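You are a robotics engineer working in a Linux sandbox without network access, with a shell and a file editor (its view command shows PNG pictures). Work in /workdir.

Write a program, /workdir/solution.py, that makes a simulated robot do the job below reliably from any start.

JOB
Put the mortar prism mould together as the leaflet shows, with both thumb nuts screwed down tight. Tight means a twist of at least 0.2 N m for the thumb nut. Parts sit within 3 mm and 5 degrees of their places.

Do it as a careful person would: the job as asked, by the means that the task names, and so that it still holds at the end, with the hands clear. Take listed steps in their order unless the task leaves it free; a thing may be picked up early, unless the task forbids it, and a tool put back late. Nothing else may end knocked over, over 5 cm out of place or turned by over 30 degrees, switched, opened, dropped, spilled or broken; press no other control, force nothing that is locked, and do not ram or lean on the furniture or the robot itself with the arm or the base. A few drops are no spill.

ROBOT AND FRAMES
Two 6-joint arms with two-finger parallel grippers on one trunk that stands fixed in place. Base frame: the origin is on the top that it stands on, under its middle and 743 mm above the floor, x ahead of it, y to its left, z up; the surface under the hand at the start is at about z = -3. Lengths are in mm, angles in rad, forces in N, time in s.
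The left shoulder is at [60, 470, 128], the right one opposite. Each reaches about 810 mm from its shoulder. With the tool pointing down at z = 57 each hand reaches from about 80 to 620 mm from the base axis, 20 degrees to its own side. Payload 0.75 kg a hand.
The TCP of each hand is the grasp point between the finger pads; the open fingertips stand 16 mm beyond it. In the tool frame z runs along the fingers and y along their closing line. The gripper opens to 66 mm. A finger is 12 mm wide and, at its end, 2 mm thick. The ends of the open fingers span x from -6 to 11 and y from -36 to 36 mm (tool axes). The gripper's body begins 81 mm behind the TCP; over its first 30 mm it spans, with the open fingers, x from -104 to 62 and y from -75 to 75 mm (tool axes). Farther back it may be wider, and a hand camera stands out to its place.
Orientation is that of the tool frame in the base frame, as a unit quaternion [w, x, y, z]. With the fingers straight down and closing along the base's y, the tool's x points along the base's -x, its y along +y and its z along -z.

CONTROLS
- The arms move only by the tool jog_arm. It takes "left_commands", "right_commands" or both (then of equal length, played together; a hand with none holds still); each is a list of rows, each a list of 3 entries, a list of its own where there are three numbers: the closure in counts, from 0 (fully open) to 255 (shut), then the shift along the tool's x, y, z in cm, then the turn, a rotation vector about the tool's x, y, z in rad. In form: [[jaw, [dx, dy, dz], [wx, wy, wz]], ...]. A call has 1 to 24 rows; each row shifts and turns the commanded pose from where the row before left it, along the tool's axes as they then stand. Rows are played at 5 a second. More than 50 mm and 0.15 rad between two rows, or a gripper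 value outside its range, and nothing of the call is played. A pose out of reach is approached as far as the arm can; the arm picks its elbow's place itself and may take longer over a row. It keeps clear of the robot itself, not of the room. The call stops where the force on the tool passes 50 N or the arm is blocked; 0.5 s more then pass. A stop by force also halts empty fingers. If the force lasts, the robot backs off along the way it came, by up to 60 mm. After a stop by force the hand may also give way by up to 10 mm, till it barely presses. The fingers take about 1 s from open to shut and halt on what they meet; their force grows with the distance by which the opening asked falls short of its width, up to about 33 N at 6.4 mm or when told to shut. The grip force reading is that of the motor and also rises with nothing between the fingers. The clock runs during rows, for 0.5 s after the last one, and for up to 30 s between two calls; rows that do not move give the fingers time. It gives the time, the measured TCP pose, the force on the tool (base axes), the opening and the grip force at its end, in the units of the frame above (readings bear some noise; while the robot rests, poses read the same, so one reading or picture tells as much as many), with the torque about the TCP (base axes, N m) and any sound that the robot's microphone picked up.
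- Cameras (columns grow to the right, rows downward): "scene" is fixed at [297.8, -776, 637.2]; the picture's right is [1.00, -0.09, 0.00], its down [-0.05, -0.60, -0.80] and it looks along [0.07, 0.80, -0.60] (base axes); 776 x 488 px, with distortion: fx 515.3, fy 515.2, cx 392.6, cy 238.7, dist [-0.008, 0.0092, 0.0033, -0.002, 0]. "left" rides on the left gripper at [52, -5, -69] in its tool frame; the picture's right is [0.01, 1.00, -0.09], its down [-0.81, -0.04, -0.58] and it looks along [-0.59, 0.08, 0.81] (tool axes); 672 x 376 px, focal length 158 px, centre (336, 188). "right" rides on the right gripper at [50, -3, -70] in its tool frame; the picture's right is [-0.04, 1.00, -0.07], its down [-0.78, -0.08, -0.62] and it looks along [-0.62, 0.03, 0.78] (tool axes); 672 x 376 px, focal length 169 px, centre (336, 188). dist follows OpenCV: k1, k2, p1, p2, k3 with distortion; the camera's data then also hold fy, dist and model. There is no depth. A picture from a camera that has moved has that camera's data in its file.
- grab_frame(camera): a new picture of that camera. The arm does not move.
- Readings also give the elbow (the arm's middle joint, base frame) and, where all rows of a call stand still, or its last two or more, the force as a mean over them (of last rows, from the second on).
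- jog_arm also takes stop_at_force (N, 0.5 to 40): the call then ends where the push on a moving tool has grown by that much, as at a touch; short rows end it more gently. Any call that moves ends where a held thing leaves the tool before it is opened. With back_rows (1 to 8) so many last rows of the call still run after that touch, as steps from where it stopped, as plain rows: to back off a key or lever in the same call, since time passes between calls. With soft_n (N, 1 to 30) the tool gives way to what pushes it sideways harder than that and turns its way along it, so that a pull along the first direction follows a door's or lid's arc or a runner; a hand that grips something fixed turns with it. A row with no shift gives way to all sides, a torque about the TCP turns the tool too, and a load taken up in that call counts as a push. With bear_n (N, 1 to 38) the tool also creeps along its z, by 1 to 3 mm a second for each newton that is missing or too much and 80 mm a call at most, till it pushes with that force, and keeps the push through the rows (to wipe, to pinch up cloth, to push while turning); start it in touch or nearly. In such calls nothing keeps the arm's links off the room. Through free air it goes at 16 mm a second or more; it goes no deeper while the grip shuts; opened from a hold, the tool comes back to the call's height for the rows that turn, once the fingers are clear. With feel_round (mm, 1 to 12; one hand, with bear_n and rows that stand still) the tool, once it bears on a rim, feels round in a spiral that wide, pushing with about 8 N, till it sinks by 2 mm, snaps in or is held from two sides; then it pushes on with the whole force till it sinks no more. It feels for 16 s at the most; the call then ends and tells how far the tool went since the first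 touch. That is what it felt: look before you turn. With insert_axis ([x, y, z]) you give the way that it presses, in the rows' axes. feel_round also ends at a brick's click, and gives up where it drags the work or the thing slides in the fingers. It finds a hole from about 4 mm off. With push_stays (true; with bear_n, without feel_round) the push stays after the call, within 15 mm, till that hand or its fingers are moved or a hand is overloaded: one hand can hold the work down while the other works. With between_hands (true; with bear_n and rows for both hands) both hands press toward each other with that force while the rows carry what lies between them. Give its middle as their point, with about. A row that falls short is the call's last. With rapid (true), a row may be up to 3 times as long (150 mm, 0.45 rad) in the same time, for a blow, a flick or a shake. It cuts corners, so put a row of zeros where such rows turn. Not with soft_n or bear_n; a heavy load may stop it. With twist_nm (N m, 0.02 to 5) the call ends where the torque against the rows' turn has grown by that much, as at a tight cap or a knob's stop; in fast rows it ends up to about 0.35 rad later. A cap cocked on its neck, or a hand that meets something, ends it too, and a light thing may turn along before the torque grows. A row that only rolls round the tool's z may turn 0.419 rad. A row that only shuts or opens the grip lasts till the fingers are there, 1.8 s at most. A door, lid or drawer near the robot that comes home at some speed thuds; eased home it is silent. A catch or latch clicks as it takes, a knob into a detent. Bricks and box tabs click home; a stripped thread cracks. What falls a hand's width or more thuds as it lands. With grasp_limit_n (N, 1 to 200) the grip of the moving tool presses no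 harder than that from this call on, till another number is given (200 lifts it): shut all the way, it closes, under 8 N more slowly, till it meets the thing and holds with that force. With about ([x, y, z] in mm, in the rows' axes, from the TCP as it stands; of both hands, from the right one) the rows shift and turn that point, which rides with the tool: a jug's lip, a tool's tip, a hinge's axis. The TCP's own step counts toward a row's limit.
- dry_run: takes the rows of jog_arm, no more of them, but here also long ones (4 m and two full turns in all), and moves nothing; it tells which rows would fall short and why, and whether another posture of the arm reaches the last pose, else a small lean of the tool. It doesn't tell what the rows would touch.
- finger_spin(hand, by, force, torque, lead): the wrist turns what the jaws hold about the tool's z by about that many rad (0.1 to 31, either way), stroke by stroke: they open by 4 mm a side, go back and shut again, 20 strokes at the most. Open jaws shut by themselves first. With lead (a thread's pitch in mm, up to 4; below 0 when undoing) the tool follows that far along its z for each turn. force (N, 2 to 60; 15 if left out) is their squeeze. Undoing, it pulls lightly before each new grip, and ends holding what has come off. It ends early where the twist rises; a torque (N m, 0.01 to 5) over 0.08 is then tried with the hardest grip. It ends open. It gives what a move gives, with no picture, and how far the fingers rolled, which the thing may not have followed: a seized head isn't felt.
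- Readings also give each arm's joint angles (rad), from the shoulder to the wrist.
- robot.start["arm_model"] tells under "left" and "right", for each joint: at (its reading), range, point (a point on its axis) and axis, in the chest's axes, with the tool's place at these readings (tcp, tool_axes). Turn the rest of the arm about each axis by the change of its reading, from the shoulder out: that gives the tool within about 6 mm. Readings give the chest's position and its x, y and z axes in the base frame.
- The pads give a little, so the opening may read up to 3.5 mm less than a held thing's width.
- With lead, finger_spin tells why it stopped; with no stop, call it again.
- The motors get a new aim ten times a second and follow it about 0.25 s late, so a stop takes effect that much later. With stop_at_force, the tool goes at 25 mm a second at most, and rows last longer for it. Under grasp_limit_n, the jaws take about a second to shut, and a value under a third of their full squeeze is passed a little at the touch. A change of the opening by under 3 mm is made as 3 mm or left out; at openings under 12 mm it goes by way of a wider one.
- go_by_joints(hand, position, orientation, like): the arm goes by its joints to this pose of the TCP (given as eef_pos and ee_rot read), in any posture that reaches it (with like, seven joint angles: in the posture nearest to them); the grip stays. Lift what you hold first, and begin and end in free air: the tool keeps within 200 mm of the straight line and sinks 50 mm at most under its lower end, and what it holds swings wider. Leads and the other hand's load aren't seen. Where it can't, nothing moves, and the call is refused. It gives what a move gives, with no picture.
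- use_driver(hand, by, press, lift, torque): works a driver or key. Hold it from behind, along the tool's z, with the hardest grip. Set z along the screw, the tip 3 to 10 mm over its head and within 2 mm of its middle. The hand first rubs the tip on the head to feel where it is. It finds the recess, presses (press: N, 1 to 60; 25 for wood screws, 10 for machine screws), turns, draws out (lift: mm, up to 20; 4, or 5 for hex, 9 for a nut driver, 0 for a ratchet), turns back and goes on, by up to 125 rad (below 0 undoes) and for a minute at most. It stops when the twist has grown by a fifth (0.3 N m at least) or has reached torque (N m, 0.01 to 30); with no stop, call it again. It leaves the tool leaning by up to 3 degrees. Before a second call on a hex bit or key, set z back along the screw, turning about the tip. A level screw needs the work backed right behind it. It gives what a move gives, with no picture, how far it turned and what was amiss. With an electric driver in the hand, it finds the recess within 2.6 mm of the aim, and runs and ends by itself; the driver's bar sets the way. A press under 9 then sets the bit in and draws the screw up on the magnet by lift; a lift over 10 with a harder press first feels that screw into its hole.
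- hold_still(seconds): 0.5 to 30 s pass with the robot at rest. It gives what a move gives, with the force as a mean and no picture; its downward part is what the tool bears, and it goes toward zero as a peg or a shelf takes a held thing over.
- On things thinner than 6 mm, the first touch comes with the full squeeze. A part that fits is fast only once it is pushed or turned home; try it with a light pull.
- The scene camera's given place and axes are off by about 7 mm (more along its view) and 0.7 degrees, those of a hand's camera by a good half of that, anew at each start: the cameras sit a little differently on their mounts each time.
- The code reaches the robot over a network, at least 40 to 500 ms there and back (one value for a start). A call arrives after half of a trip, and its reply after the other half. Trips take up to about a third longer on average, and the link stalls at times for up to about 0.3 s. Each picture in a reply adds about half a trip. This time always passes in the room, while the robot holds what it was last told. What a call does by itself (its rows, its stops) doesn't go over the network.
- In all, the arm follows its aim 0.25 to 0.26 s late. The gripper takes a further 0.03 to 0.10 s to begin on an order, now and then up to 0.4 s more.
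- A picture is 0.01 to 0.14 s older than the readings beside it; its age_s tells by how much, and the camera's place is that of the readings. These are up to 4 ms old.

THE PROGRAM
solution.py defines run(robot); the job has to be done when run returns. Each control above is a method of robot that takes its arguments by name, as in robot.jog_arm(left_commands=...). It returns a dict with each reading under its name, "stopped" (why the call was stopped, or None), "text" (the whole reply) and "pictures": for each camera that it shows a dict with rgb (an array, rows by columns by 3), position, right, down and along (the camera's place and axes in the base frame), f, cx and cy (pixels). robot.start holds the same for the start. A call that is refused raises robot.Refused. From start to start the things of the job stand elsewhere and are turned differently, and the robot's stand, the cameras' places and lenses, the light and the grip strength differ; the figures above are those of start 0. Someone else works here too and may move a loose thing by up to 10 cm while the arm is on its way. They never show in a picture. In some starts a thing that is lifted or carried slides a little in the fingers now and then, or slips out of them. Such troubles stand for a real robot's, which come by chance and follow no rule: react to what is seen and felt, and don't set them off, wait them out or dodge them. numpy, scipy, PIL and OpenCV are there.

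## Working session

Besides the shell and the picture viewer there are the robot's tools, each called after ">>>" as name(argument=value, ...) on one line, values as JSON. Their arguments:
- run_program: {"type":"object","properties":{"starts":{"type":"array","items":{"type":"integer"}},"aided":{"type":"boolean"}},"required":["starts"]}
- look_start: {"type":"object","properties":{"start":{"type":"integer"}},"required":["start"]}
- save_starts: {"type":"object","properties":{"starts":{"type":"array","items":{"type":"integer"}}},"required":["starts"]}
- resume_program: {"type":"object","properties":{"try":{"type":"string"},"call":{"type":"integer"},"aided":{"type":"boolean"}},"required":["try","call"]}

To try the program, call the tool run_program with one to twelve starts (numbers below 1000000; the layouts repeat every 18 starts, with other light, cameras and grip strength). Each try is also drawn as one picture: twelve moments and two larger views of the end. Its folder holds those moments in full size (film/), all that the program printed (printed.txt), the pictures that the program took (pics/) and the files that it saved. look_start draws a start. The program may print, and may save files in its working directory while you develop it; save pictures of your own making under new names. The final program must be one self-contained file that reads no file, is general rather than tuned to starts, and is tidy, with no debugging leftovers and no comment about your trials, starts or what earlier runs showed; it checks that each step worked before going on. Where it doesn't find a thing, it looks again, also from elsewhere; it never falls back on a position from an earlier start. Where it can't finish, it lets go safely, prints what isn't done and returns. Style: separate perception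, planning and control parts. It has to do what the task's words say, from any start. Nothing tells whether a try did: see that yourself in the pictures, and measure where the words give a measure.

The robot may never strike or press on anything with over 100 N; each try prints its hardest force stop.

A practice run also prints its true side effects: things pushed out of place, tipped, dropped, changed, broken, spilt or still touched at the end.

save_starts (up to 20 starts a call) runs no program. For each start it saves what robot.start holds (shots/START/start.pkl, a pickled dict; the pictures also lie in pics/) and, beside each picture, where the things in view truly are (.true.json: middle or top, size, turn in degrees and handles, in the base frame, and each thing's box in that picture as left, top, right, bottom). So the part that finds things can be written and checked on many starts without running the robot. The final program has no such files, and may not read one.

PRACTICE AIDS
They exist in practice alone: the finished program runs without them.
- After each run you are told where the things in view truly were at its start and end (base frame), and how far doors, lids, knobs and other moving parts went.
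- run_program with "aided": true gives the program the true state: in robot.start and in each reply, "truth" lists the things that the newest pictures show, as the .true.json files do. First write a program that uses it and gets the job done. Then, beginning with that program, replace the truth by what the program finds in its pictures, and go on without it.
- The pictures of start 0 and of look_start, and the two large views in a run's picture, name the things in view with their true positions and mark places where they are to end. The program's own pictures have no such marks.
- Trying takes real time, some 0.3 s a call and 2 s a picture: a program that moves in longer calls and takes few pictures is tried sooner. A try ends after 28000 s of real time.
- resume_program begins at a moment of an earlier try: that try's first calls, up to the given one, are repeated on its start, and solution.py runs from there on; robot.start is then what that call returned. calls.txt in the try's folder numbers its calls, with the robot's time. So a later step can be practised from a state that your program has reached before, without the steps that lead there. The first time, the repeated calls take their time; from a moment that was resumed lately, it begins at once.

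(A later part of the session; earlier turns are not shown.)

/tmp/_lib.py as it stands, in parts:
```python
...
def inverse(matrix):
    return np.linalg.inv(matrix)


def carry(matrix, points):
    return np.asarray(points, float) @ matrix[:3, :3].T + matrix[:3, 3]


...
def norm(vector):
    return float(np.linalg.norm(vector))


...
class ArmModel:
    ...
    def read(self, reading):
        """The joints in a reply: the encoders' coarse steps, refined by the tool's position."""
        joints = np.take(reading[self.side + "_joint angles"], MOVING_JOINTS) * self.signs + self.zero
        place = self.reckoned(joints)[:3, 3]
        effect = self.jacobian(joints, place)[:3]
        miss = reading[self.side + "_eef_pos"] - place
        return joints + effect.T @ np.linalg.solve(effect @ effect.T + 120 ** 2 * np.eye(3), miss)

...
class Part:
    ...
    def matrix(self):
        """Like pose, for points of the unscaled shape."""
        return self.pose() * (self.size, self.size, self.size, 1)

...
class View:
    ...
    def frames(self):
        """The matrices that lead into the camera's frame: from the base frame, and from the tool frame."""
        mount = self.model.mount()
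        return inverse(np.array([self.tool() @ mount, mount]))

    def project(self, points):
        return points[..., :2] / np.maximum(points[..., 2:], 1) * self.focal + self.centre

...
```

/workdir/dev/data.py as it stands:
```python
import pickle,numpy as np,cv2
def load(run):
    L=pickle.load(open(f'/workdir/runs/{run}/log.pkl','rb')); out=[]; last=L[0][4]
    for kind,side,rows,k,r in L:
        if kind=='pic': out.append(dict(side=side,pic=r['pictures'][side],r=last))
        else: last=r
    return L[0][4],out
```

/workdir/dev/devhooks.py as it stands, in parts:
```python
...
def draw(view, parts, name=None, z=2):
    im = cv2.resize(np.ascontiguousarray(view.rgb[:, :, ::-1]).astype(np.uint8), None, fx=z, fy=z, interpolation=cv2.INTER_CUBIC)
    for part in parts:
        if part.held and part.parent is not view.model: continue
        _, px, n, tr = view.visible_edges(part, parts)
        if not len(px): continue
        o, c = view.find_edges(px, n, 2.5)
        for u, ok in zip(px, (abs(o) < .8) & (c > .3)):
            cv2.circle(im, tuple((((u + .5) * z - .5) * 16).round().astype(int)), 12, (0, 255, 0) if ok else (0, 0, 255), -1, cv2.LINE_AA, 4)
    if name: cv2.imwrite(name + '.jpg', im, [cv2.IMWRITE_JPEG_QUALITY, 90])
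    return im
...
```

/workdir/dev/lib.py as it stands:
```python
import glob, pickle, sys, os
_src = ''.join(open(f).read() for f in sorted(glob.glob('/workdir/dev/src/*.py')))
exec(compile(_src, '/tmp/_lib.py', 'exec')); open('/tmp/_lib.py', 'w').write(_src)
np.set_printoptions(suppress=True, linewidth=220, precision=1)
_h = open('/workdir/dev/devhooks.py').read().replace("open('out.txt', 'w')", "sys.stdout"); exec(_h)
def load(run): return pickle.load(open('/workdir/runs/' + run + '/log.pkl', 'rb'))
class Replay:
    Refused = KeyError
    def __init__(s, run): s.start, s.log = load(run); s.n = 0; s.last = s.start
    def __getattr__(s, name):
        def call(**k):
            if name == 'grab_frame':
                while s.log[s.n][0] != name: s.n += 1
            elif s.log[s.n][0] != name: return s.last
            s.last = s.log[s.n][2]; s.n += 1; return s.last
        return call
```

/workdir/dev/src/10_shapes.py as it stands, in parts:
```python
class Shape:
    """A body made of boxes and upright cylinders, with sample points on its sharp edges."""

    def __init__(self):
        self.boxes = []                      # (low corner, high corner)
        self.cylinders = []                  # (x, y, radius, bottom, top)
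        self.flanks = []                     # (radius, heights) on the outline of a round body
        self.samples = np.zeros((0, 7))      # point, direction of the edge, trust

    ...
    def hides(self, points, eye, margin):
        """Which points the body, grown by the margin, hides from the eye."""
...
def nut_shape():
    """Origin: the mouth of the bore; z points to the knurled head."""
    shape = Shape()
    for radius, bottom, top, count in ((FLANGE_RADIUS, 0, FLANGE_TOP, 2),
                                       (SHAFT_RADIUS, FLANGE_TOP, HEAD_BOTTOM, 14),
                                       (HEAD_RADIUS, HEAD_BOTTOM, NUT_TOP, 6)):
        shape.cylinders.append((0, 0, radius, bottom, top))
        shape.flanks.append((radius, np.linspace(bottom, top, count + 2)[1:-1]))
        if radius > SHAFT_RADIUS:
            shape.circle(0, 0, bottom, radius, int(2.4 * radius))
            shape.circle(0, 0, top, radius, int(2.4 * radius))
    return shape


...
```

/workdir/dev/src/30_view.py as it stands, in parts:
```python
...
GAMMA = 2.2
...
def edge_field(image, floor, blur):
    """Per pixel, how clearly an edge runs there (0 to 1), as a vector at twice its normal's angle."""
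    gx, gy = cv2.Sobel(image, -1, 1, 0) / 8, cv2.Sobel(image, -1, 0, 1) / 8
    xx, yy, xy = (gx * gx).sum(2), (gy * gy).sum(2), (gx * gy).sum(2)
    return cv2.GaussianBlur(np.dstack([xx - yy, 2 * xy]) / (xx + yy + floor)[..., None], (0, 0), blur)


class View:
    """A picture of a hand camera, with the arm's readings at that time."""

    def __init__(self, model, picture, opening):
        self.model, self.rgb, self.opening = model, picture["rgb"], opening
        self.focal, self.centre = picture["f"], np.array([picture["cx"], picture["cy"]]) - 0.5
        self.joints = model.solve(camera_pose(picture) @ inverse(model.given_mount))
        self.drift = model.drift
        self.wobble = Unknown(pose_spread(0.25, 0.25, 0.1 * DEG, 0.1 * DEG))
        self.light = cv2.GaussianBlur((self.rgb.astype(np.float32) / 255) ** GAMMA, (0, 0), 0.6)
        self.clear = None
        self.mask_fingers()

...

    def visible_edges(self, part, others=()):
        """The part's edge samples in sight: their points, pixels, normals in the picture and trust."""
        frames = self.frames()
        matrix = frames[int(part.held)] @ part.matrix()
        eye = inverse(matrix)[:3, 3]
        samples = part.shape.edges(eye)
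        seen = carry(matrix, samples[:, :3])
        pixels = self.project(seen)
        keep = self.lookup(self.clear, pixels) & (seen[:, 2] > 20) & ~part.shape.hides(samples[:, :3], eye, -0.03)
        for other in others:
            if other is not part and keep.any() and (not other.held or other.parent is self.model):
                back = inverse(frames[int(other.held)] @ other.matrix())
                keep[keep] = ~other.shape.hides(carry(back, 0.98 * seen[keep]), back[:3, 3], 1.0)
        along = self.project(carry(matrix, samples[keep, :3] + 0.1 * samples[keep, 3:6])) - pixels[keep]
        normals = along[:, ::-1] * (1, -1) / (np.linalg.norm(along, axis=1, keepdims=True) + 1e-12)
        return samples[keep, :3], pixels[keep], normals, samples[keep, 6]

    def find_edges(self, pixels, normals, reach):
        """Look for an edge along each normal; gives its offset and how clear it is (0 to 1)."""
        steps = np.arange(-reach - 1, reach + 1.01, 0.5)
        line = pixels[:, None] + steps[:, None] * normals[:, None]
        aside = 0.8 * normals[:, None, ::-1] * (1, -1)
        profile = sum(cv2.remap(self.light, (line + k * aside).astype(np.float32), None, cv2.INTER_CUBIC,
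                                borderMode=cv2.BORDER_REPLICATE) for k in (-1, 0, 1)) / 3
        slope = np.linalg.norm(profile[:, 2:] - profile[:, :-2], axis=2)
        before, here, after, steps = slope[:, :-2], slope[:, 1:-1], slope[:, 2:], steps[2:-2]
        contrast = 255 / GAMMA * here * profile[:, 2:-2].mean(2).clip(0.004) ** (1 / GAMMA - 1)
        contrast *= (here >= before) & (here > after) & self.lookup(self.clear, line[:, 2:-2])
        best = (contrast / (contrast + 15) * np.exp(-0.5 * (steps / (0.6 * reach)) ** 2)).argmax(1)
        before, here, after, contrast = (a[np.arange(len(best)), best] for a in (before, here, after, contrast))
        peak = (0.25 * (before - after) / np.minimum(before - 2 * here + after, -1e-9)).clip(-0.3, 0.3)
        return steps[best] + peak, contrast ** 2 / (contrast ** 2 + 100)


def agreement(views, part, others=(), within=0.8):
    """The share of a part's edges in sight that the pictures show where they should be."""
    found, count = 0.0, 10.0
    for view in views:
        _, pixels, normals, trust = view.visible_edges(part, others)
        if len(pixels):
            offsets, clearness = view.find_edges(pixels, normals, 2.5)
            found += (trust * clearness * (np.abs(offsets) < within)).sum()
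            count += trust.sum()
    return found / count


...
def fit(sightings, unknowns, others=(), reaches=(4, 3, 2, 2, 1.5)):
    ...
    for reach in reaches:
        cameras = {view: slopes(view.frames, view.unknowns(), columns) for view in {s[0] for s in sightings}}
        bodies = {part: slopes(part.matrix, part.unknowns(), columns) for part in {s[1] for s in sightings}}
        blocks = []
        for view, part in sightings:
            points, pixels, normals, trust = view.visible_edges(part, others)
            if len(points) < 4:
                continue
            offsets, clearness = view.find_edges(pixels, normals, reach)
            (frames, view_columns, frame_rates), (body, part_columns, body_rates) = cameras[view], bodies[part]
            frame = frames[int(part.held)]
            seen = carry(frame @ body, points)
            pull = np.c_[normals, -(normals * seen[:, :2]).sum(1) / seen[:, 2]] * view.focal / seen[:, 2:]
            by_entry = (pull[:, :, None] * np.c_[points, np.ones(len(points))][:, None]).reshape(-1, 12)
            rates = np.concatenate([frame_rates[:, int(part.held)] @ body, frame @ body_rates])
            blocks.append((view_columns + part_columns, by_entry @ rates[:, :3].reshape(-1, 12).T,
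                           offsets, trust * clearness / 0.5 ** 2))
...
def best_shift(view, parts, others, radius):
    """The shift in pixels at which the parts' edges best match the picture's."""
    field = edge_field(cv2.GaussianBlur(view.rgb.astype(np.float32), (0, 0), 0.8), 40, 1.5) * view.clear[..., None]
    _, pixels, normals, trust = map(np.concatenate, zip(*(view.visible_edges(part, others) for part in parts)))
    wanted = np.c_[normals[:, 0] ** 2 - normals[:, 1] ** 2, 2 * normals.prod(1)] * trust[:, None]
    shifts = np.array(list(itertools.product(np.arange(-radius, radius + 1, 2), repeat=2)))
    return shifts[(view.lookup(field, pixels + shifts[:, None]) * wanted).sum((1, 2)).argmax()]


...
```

View /tmp/a.png

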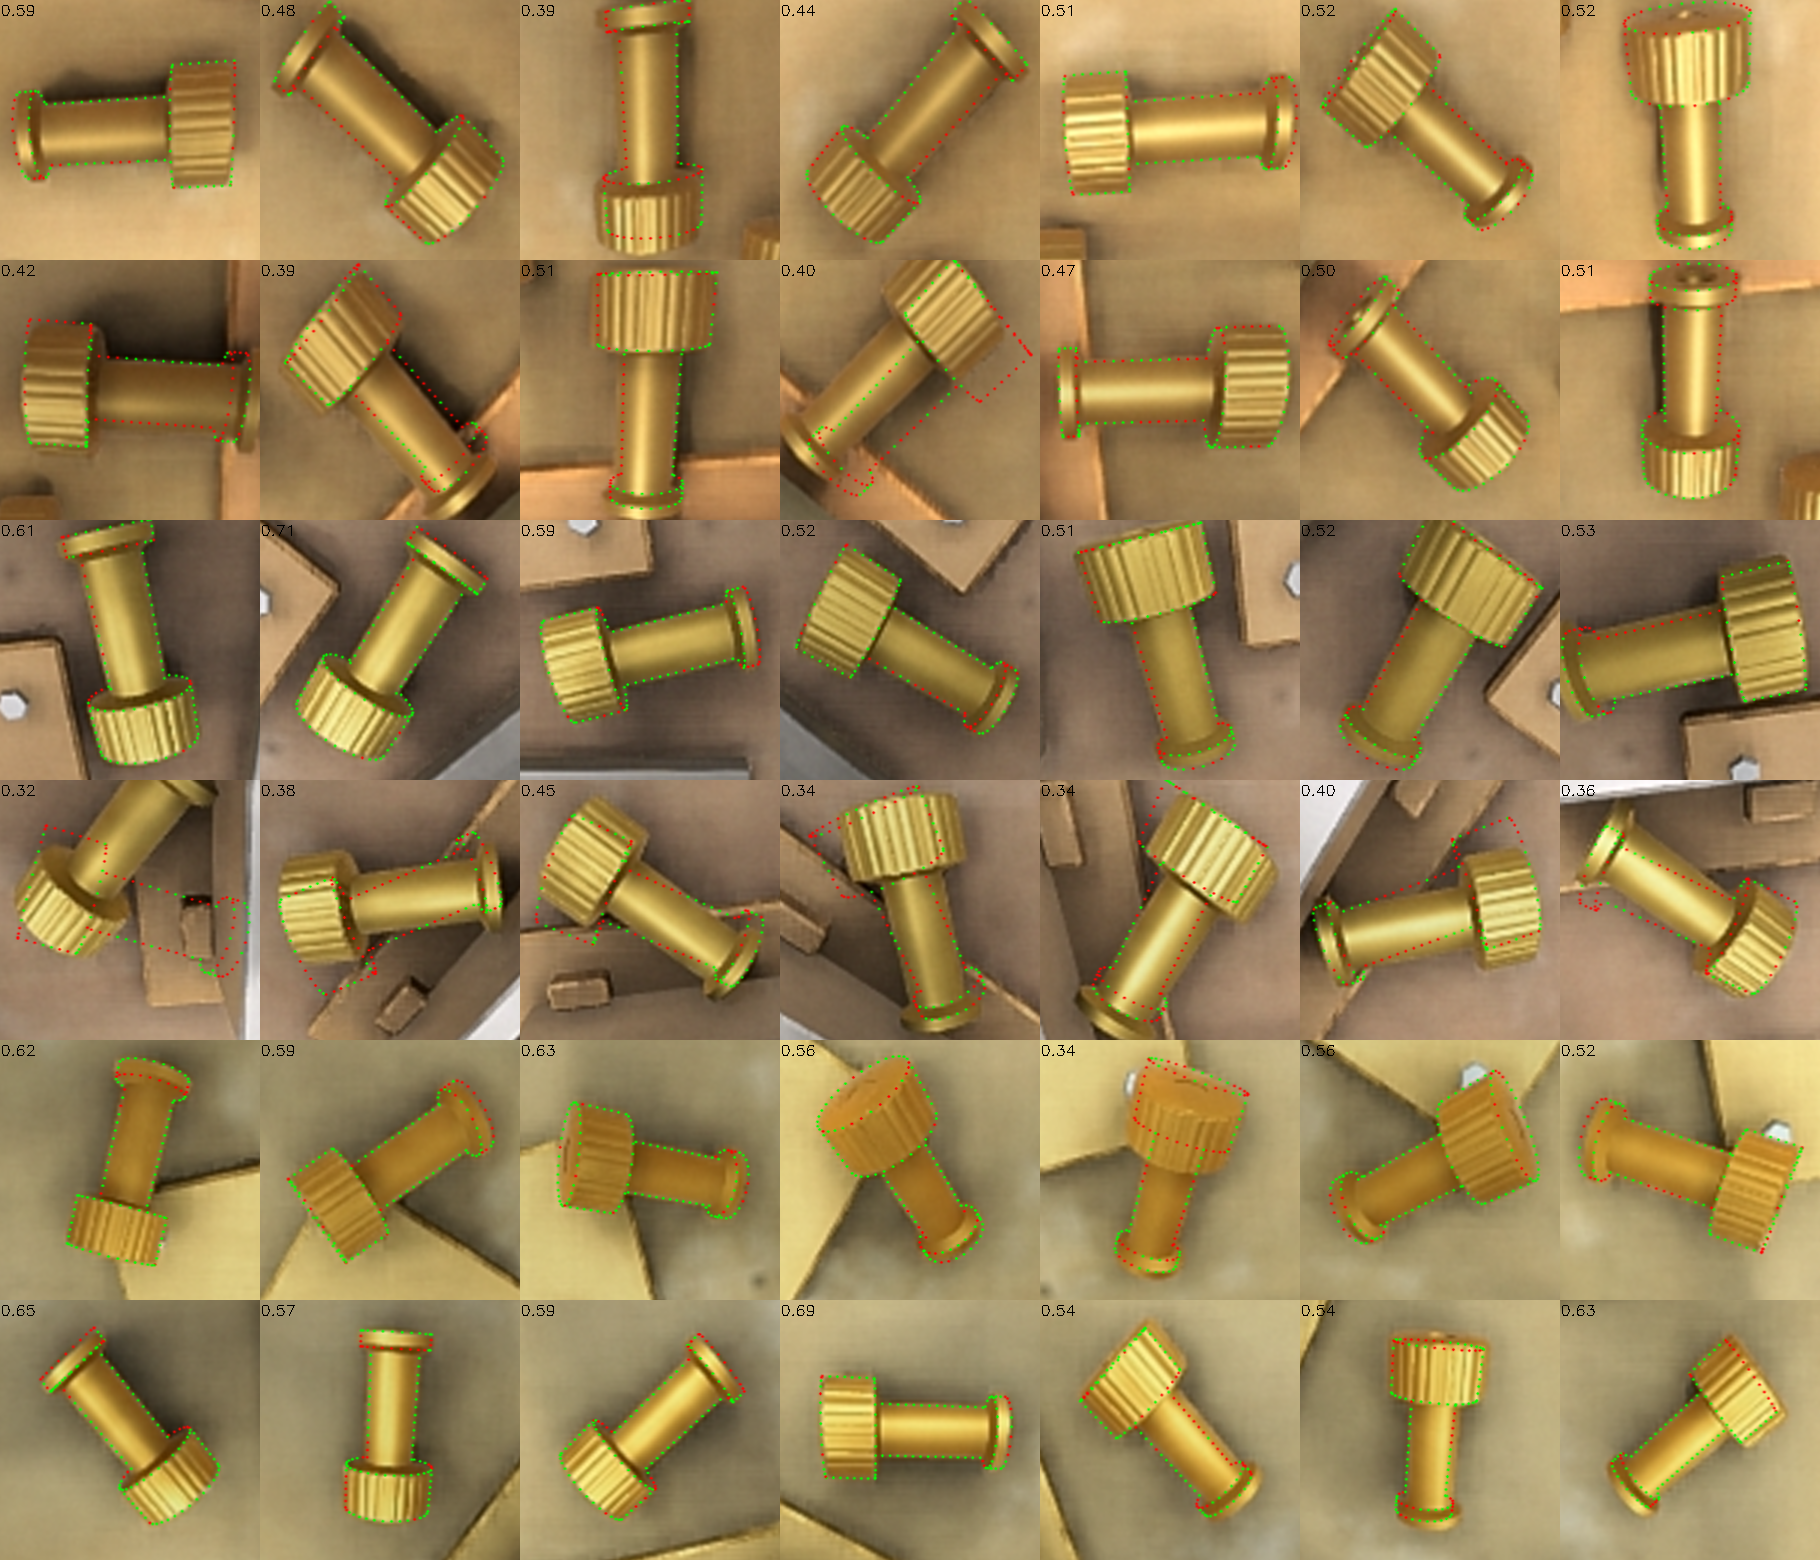

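```bash
cd /workdir/dev && cat > nut1.py <<'EOF'
from lib import *
import lib; sys.modules['builtins'].__dict__.update({k:v for k,v in lib.__dict__.items() if isinstance(v,type)})
keep=pickle.load(open('/tmp/nuts.pkl','rb')); ims=[];ims2=[]
for v,n,a in keep[::2]:
    u=v.project(carry(v.frames()[0]@n.matrix(),(0,0,27)))
    L=np.log(cv2.GaussianBlur(v.rgb.astype(np.float32),(0,0),.6)+6)
    for out,c in ((ims,((L[...,0]+L[...,1])/2-L[...,2])*200),(ims2,(L[...,0]-L[...,1])*500+30)):
        out.append(cv2.resize(cv2.getRectSubPix(c.clip(0,255).astype(np.uint8),(100,100),tuple(u)),(240,240),interpolation=cv2.INTER_CUBIC))
ims+=ims2
cv2.imwrite('/tmp/a.png',np.vstack([np.hstack(ims[i:i+7]) for i in range(0,len(ims),7)]))
EOF
python3 nut1.py
```

```text
(no output)
```

View /tmp/a.png

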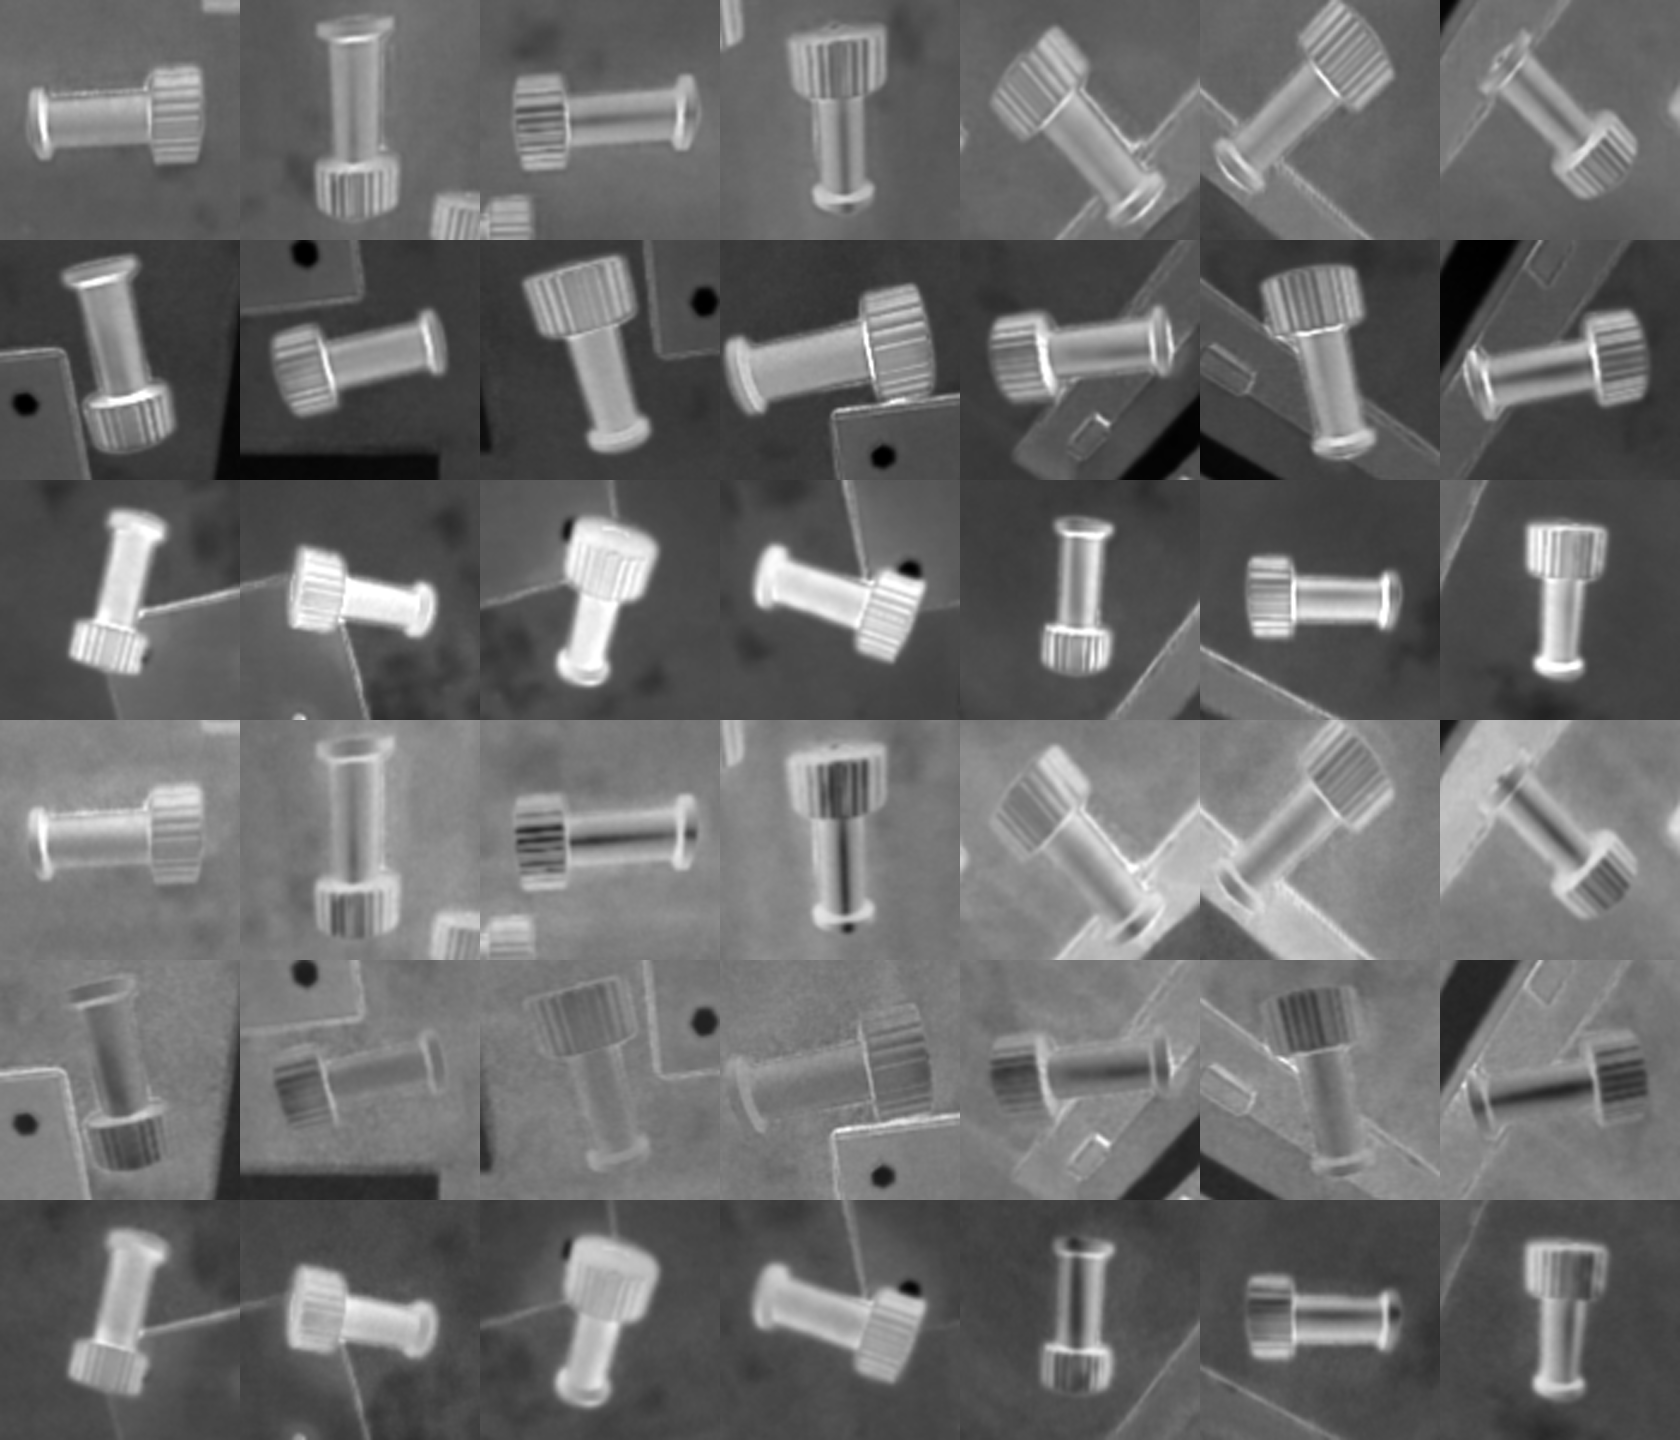

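```bash
cd /workdir/dev && python3 - <<'EOF'
s=open('src/30_view.py').read()
s=s.replace('''        self.clear = None
''','''        logs = np.log(cv2.GaussianBlur(self.rgb.astype(np.float32), (0, 0), 0.6) + 15)
        self.brass = logs[..., 1] - logs[..., 2]     # highest on the nuts, whatever the shading
        self.clear = None
''')
s=s.replace('''        return samples[keep, :3], pixels[keep], normals, samples[keep, 6]

    def find_edges(self, pixels, normals, reach):
        """Look for an edge along each normal; gives its offset and how clear it is (0 to 1)."""''','''        edges = samples[keep, :3], pixels[keep], normals, samples[keep, 6]
        if not part.shape.brass:
            return edges
        inside, outside = (part.shape.hides(carry(inverse(matrix), 3 * seen[keep] + step * normals @ np.eye(2, 3)), eye, 0)
                           for step in (-3, 3))
        normals[outside] *= -1
        return tuple(values[inside != outside] for values in edges)

    def find_edges(self, pixels, normals, reach, brass=False):
        """Look for an edge along each normal; gives its offset and how clear it is (0 to 1)."""''')
s=s.replace('''        profile = sum(cv2.remap(self.light, (line + k * aside).astype(np.float32), None, cv2.INTER_CUBIC,
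                                borderMode=cv2.BORDER_REPLICATE) for k in (-1, 0, 1)) / 3
        slope = np.linalg.norm(profile[:, 2:] - profile[:, :-2], axis=2)
        before, here, after, steps = slope[:, :-2], slope[:, 1:-1], slope[:, 2:], steps[2:-2]
        contrast = 255 / GAMMA * here * profile[:, 2:-2].mean(2).clip(0.004) ** (1 / GAMMA - 1)
        contrast *= (here''','''        profile = sum(cv2.remap(self.brass if brass else self.light, (line + k * aside).astype(np.float32), None,
                                cv2.INTER_CUBIC, borderMode=cv2.BORDER_REPLICATE) for k in (-1, 0, 1)) / 3
        fall = profile[:, :-2] - profile[:, 2:]
        slope = fall.clip(0) if brass else np.linalg.norm(fall, axis=2)
        gain = 330 if brass else 255 / GAMMA * profile[:, 2:-2].mean(2).clip(0.004) ** (1 / GAMMA - 1)
        before, here, after, steps = slope[:, :-2], slope[:, 1:-1], slope[:, 2:], steps[2:-2]
        contrast = gain * here * (here''')
s=s.replace("view.find_edges(pixels, normals, 2.5)","view.find_edges(pixels, normals, 2.5, part.shape.brass)").replace("view.find_edges(pixels, normals, reach)","view.find_edges(pixels, normals, reach, part.shape.brass)")
s=s.replace('''    field = edge_field(cv2.GaussianBlur(view.rgb.astype(np.float32), (0, 0), 0.8), 40, 1.5) * view.clear[..., None]
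    _, pixels, normals, trust = map(np.concatenate, zip(*(view.visible_edges(part, others) for part in parts)))
    wanted = np.c_[normals[:, 0] ** 2 - normals[:, 1] ** 2, 2 * normals.prod(1)] * trust[:, None]
''','''    _, pixels, normals, trust = map(np.concatenate, zip(*(view.visible_edges(part, others) for part in parts)))
    brass = parts[0].shape.brass
    field, wanted = view.field(brass), (normals if brass else doubled(normals)) * trust[:, None]
''')
s=s.replace('''    def visible_edges(self''','''    def field(self, brass):
        field = fall_field(self.brass, 1e-3, 1.5) if brass else edge_field(255 * self.light ** (1 / GAMMA), 40, 1.5)
        return field * self.clear[..., None]

    def visible_edges(self''')
s=s.replace('''class View:''','''def fall_field(image, floor, blur):
    """Per pixel, how clearly the value falls there (0 to 1), as a vector down the slope."""
    fall = -np.dstack([cv2.Sobel(image, -1, 1, 0), cv2.Sobel(image, -1, 0, 1)]) / 8
    square = (fall ** 2).sum(2, keepdims=True)
    return cv2.GaussianBlur(fall * np.sqrt(square) / (square + floor), (0, 0), blur)


def doubled(normals):
    return np.stack([normals[..., 0] ** 2 - normals[..., 1] ** 2, 2 * normals.prod(-1)], -1)


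class View:''')
open('src/30_view.py','w').write(s)
s=open('src/10_shapes.py').read()
s=s.replace('''    def __init__(self):
        self.boxes''','''    def __init__(self, brass=False):
        self.brass = brass                   # known by its colour's outline, not by all its edges
        self.boxes''').replace('''head."""
    shape = Shape()''','''head."""
    shape = Shape(brass=True)''')
open('src/10_shapes.py','w').write(s)
s=open('devhooks.py').read().replace("view.find_edges(px, n, 2.5)","view.find_edges(px, n, 2.5, part.shape.brass)"); open('devhooks.py','w').write(s)
EOF
cat >> nut0.py <<'EOF'
for run in range(3):
  G={}
  for v,n,a in keep[14*run:14*run+14]:
    if a<.4: continue
    P,px,nn,tr=v.visible_edges(n); o,c=v.find_edges(px,nn,3,True); M=v.frames()[0]@n.matrix(); z=carry(M,P)[:,2]
    ax=v.project(carry(M,P+(0,0,1)))-px; axial=abs((ax*nn).sum(1))/np.linalg.norm(ax,axis=1)
    for p,oo,cc,zz,al in zip(P,o,c,z,axial):
        if cc>.5 and (al>.8 or al<.1): G.setdefault(('z',round(p[2],1)) if al>.8 else ('r',round(norm(p[:2]),1)),[]).append(oo*zz/v.focal)
  print({k[0]+str(k[1]):round(float(np.median(x)),2) for k,x in sorted(G.items())})
EOF
python3 nut0.py
```

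```text
[ 27.2   27.2   51.45 165.08  10.03  40.02  45.01 172.02  40.02 280.   190.11  31.91]Traceback (most recent call last):
  File "/workdir/dev/nut0.py", line 13, in <module>
    fit_mount(m,pics[:12],66.1)
    ~~~~~~~~~^^^^^^^^^^^^^^^^^^
  File "/tmp/_lib.py", line 625, in fit_mount
    best_of([model.mount_error], itertools.product((-5, 0, 5), (-5, 0, 5), (-20, -10, 0, 10, 20), [0], [0], [0]),
    ~~~~~~~^^^^^^^^^^^^^^^^^^^^^^^^^^^^^^^^^^^^^^^^^^^^^^^^^^^^^^^^^^^^^^^^^^^^^^^^^^^^^^^^^^^^^^^^^^^^^^^^^^^^^^
            lambda: fit([(view, fingers)], [model.mount_error], (), (14, 10, 8, 5, 3, 2)),
            ^^^^^^^^^^^^^^^^^^^^^^^^^^^^^^^^^^^^^^^^^^^^^^^^^^^^^^^^^^^^^^^^^^^^^^^^^^^^^^
            lambda: agreement([view], fingers, within=0.4))
            ^^^^^^^^^^^^^^^^^^^^^^^^^^^^^^^^^^^^^^^^^^^^^^^
  File "/tmp/_lib.py", line 611, in best_of
    improve()
    ~~~~~~~^^
  File "/tmp/_lib.py", line 626, in <lambda>
    lambda: fit([(view, fingers)], [model.mount_error], (), (14, 10, 8, 5, 3, 2)),
            ~~~^^^^^^^^^^^^^^^^^^^^^^^^^^^^^^^^^^^^^^^^^^^^^^^^^^^^^^^^^^^^^^^^^^
  File "/tmp/_lib.py", line 572, in fit
    offsets, clearness = view.find_edges(pixels, normals, reach, part.shape.brass)
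                         ~~~~~~~~~~~~~~~^^^^^^^^^^^^^^^^^^^^^^^^^^^^^^^^^^^^^^^^^^
  File "/tmp/_lib.py", line 524, in find_edges
    contrast = gain * here * (here >= before) & (here > after) & self.lookup(self.clear, line[:, 2:-2])
               ~~~~~~~~~~~~~~~~~~~~~~~~~~~~~~~^~~~~~~~~~~~~~~~
TypeError: ufunc 'bitwise_and' not supported for the input types, and the inputs could not be safely coerced to any supported types according to the casting rule ''safe''
```

View /tmp/a.png

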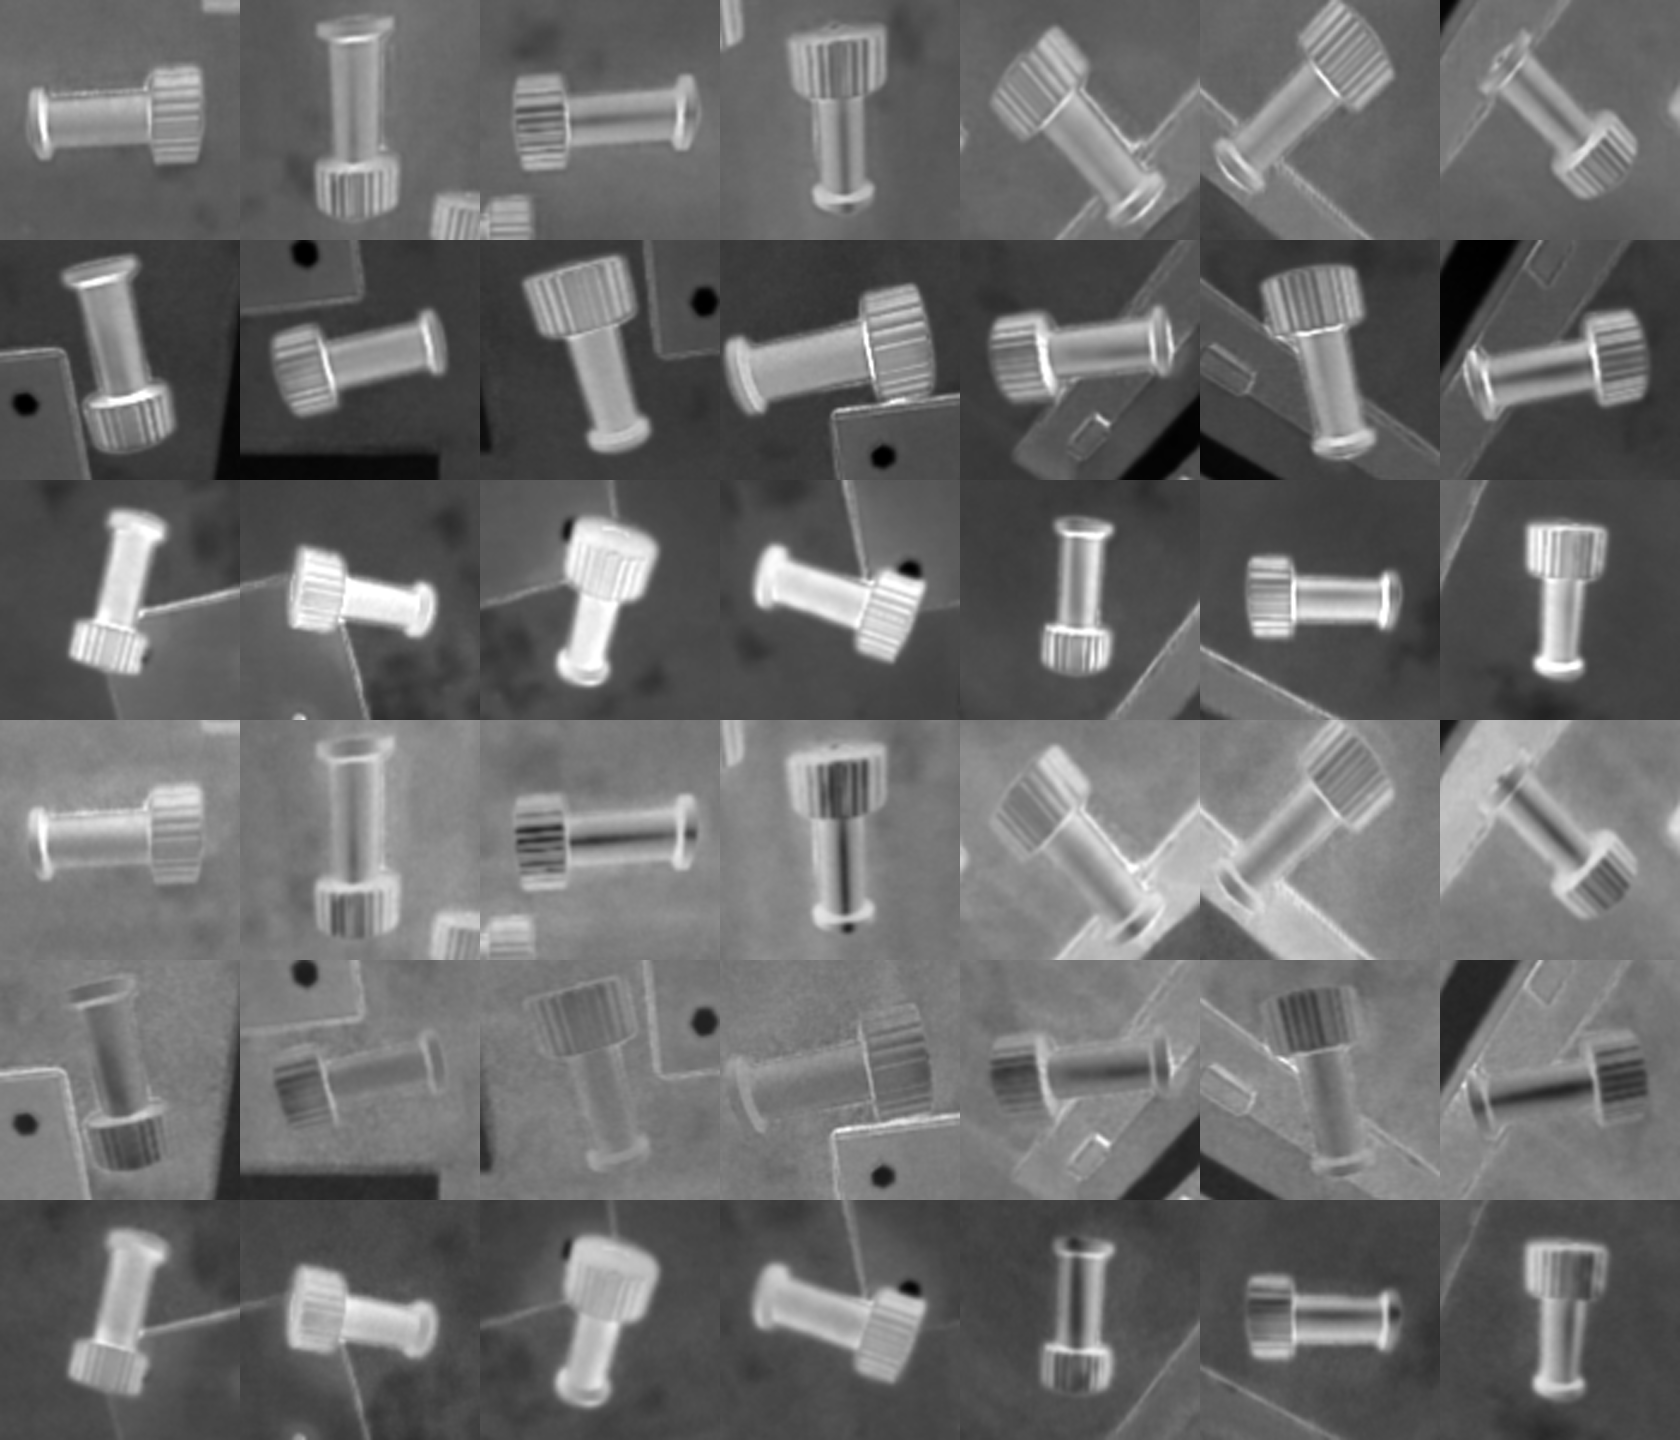

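```bash
cd /workdir; ls dev dev/src runs; wc -l dev/src/* dev/*.py
```

```text
dev:
aided.py
an2.py
an3.py
an4.py
an5.py
an6.py
build.sh
data.py
devhooks.py
dims.py
err.py
exp1.py
exp2.py
explib.py
fing.py
fing2.py
fit0.py
fit_005_start18.pkl
fit_005_start7.pkl
fit_005_start9.pkl
gam.py
jl.py
jl2.py
lib.py
montage.py
nut0.py
nut1.py
plot.py
rect.py
src
vis0.py

dev/src:
00_head.py
10_shapes.py
20_model.py
30_view.py
60_control.py

runs:
002_start1
003_start0
004_start0
005_start18
005_start7
005_start9
006_start18
006_start3
006_start7
007_start3
008_start13
008_start9
009_start9
010_start13
010_start3
010_start7
010_start9
   84 dev/src/00_head.py
  163 dev/src/10_shapes.py
  162 dev/src/20_model.py
  221 dev/src/30_view.py
  162 dev/src/60_control.py
   50 dev/aided.py
   13 dev/an2.py
    8 dev/an3.py
   10 dev/an4.py
   15 dev/an5.py
    9 dev/an6.py
    7 dev/data.py
   30 dev/devhooks.py
   30 dev/dims.py
   37 dev/err.py
   41 dev/exp1.py
   19 dev/exp2.py
   77 dev/explib.py
   16 dev/fing.py
   39 dev/fing2.py
   37 dev/fit0.py
   20 dev/gam.py
   16 dev/jl.py
   13 dev/jl2.py
   16 dev/lib.py
   16 dev/montage.py
   37 dev/nut0.py
   10 dev/nut1.py
   12 dev/plot.py
   17 dev/rect.py
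  138 dev/vis0.py
 1525 total
```

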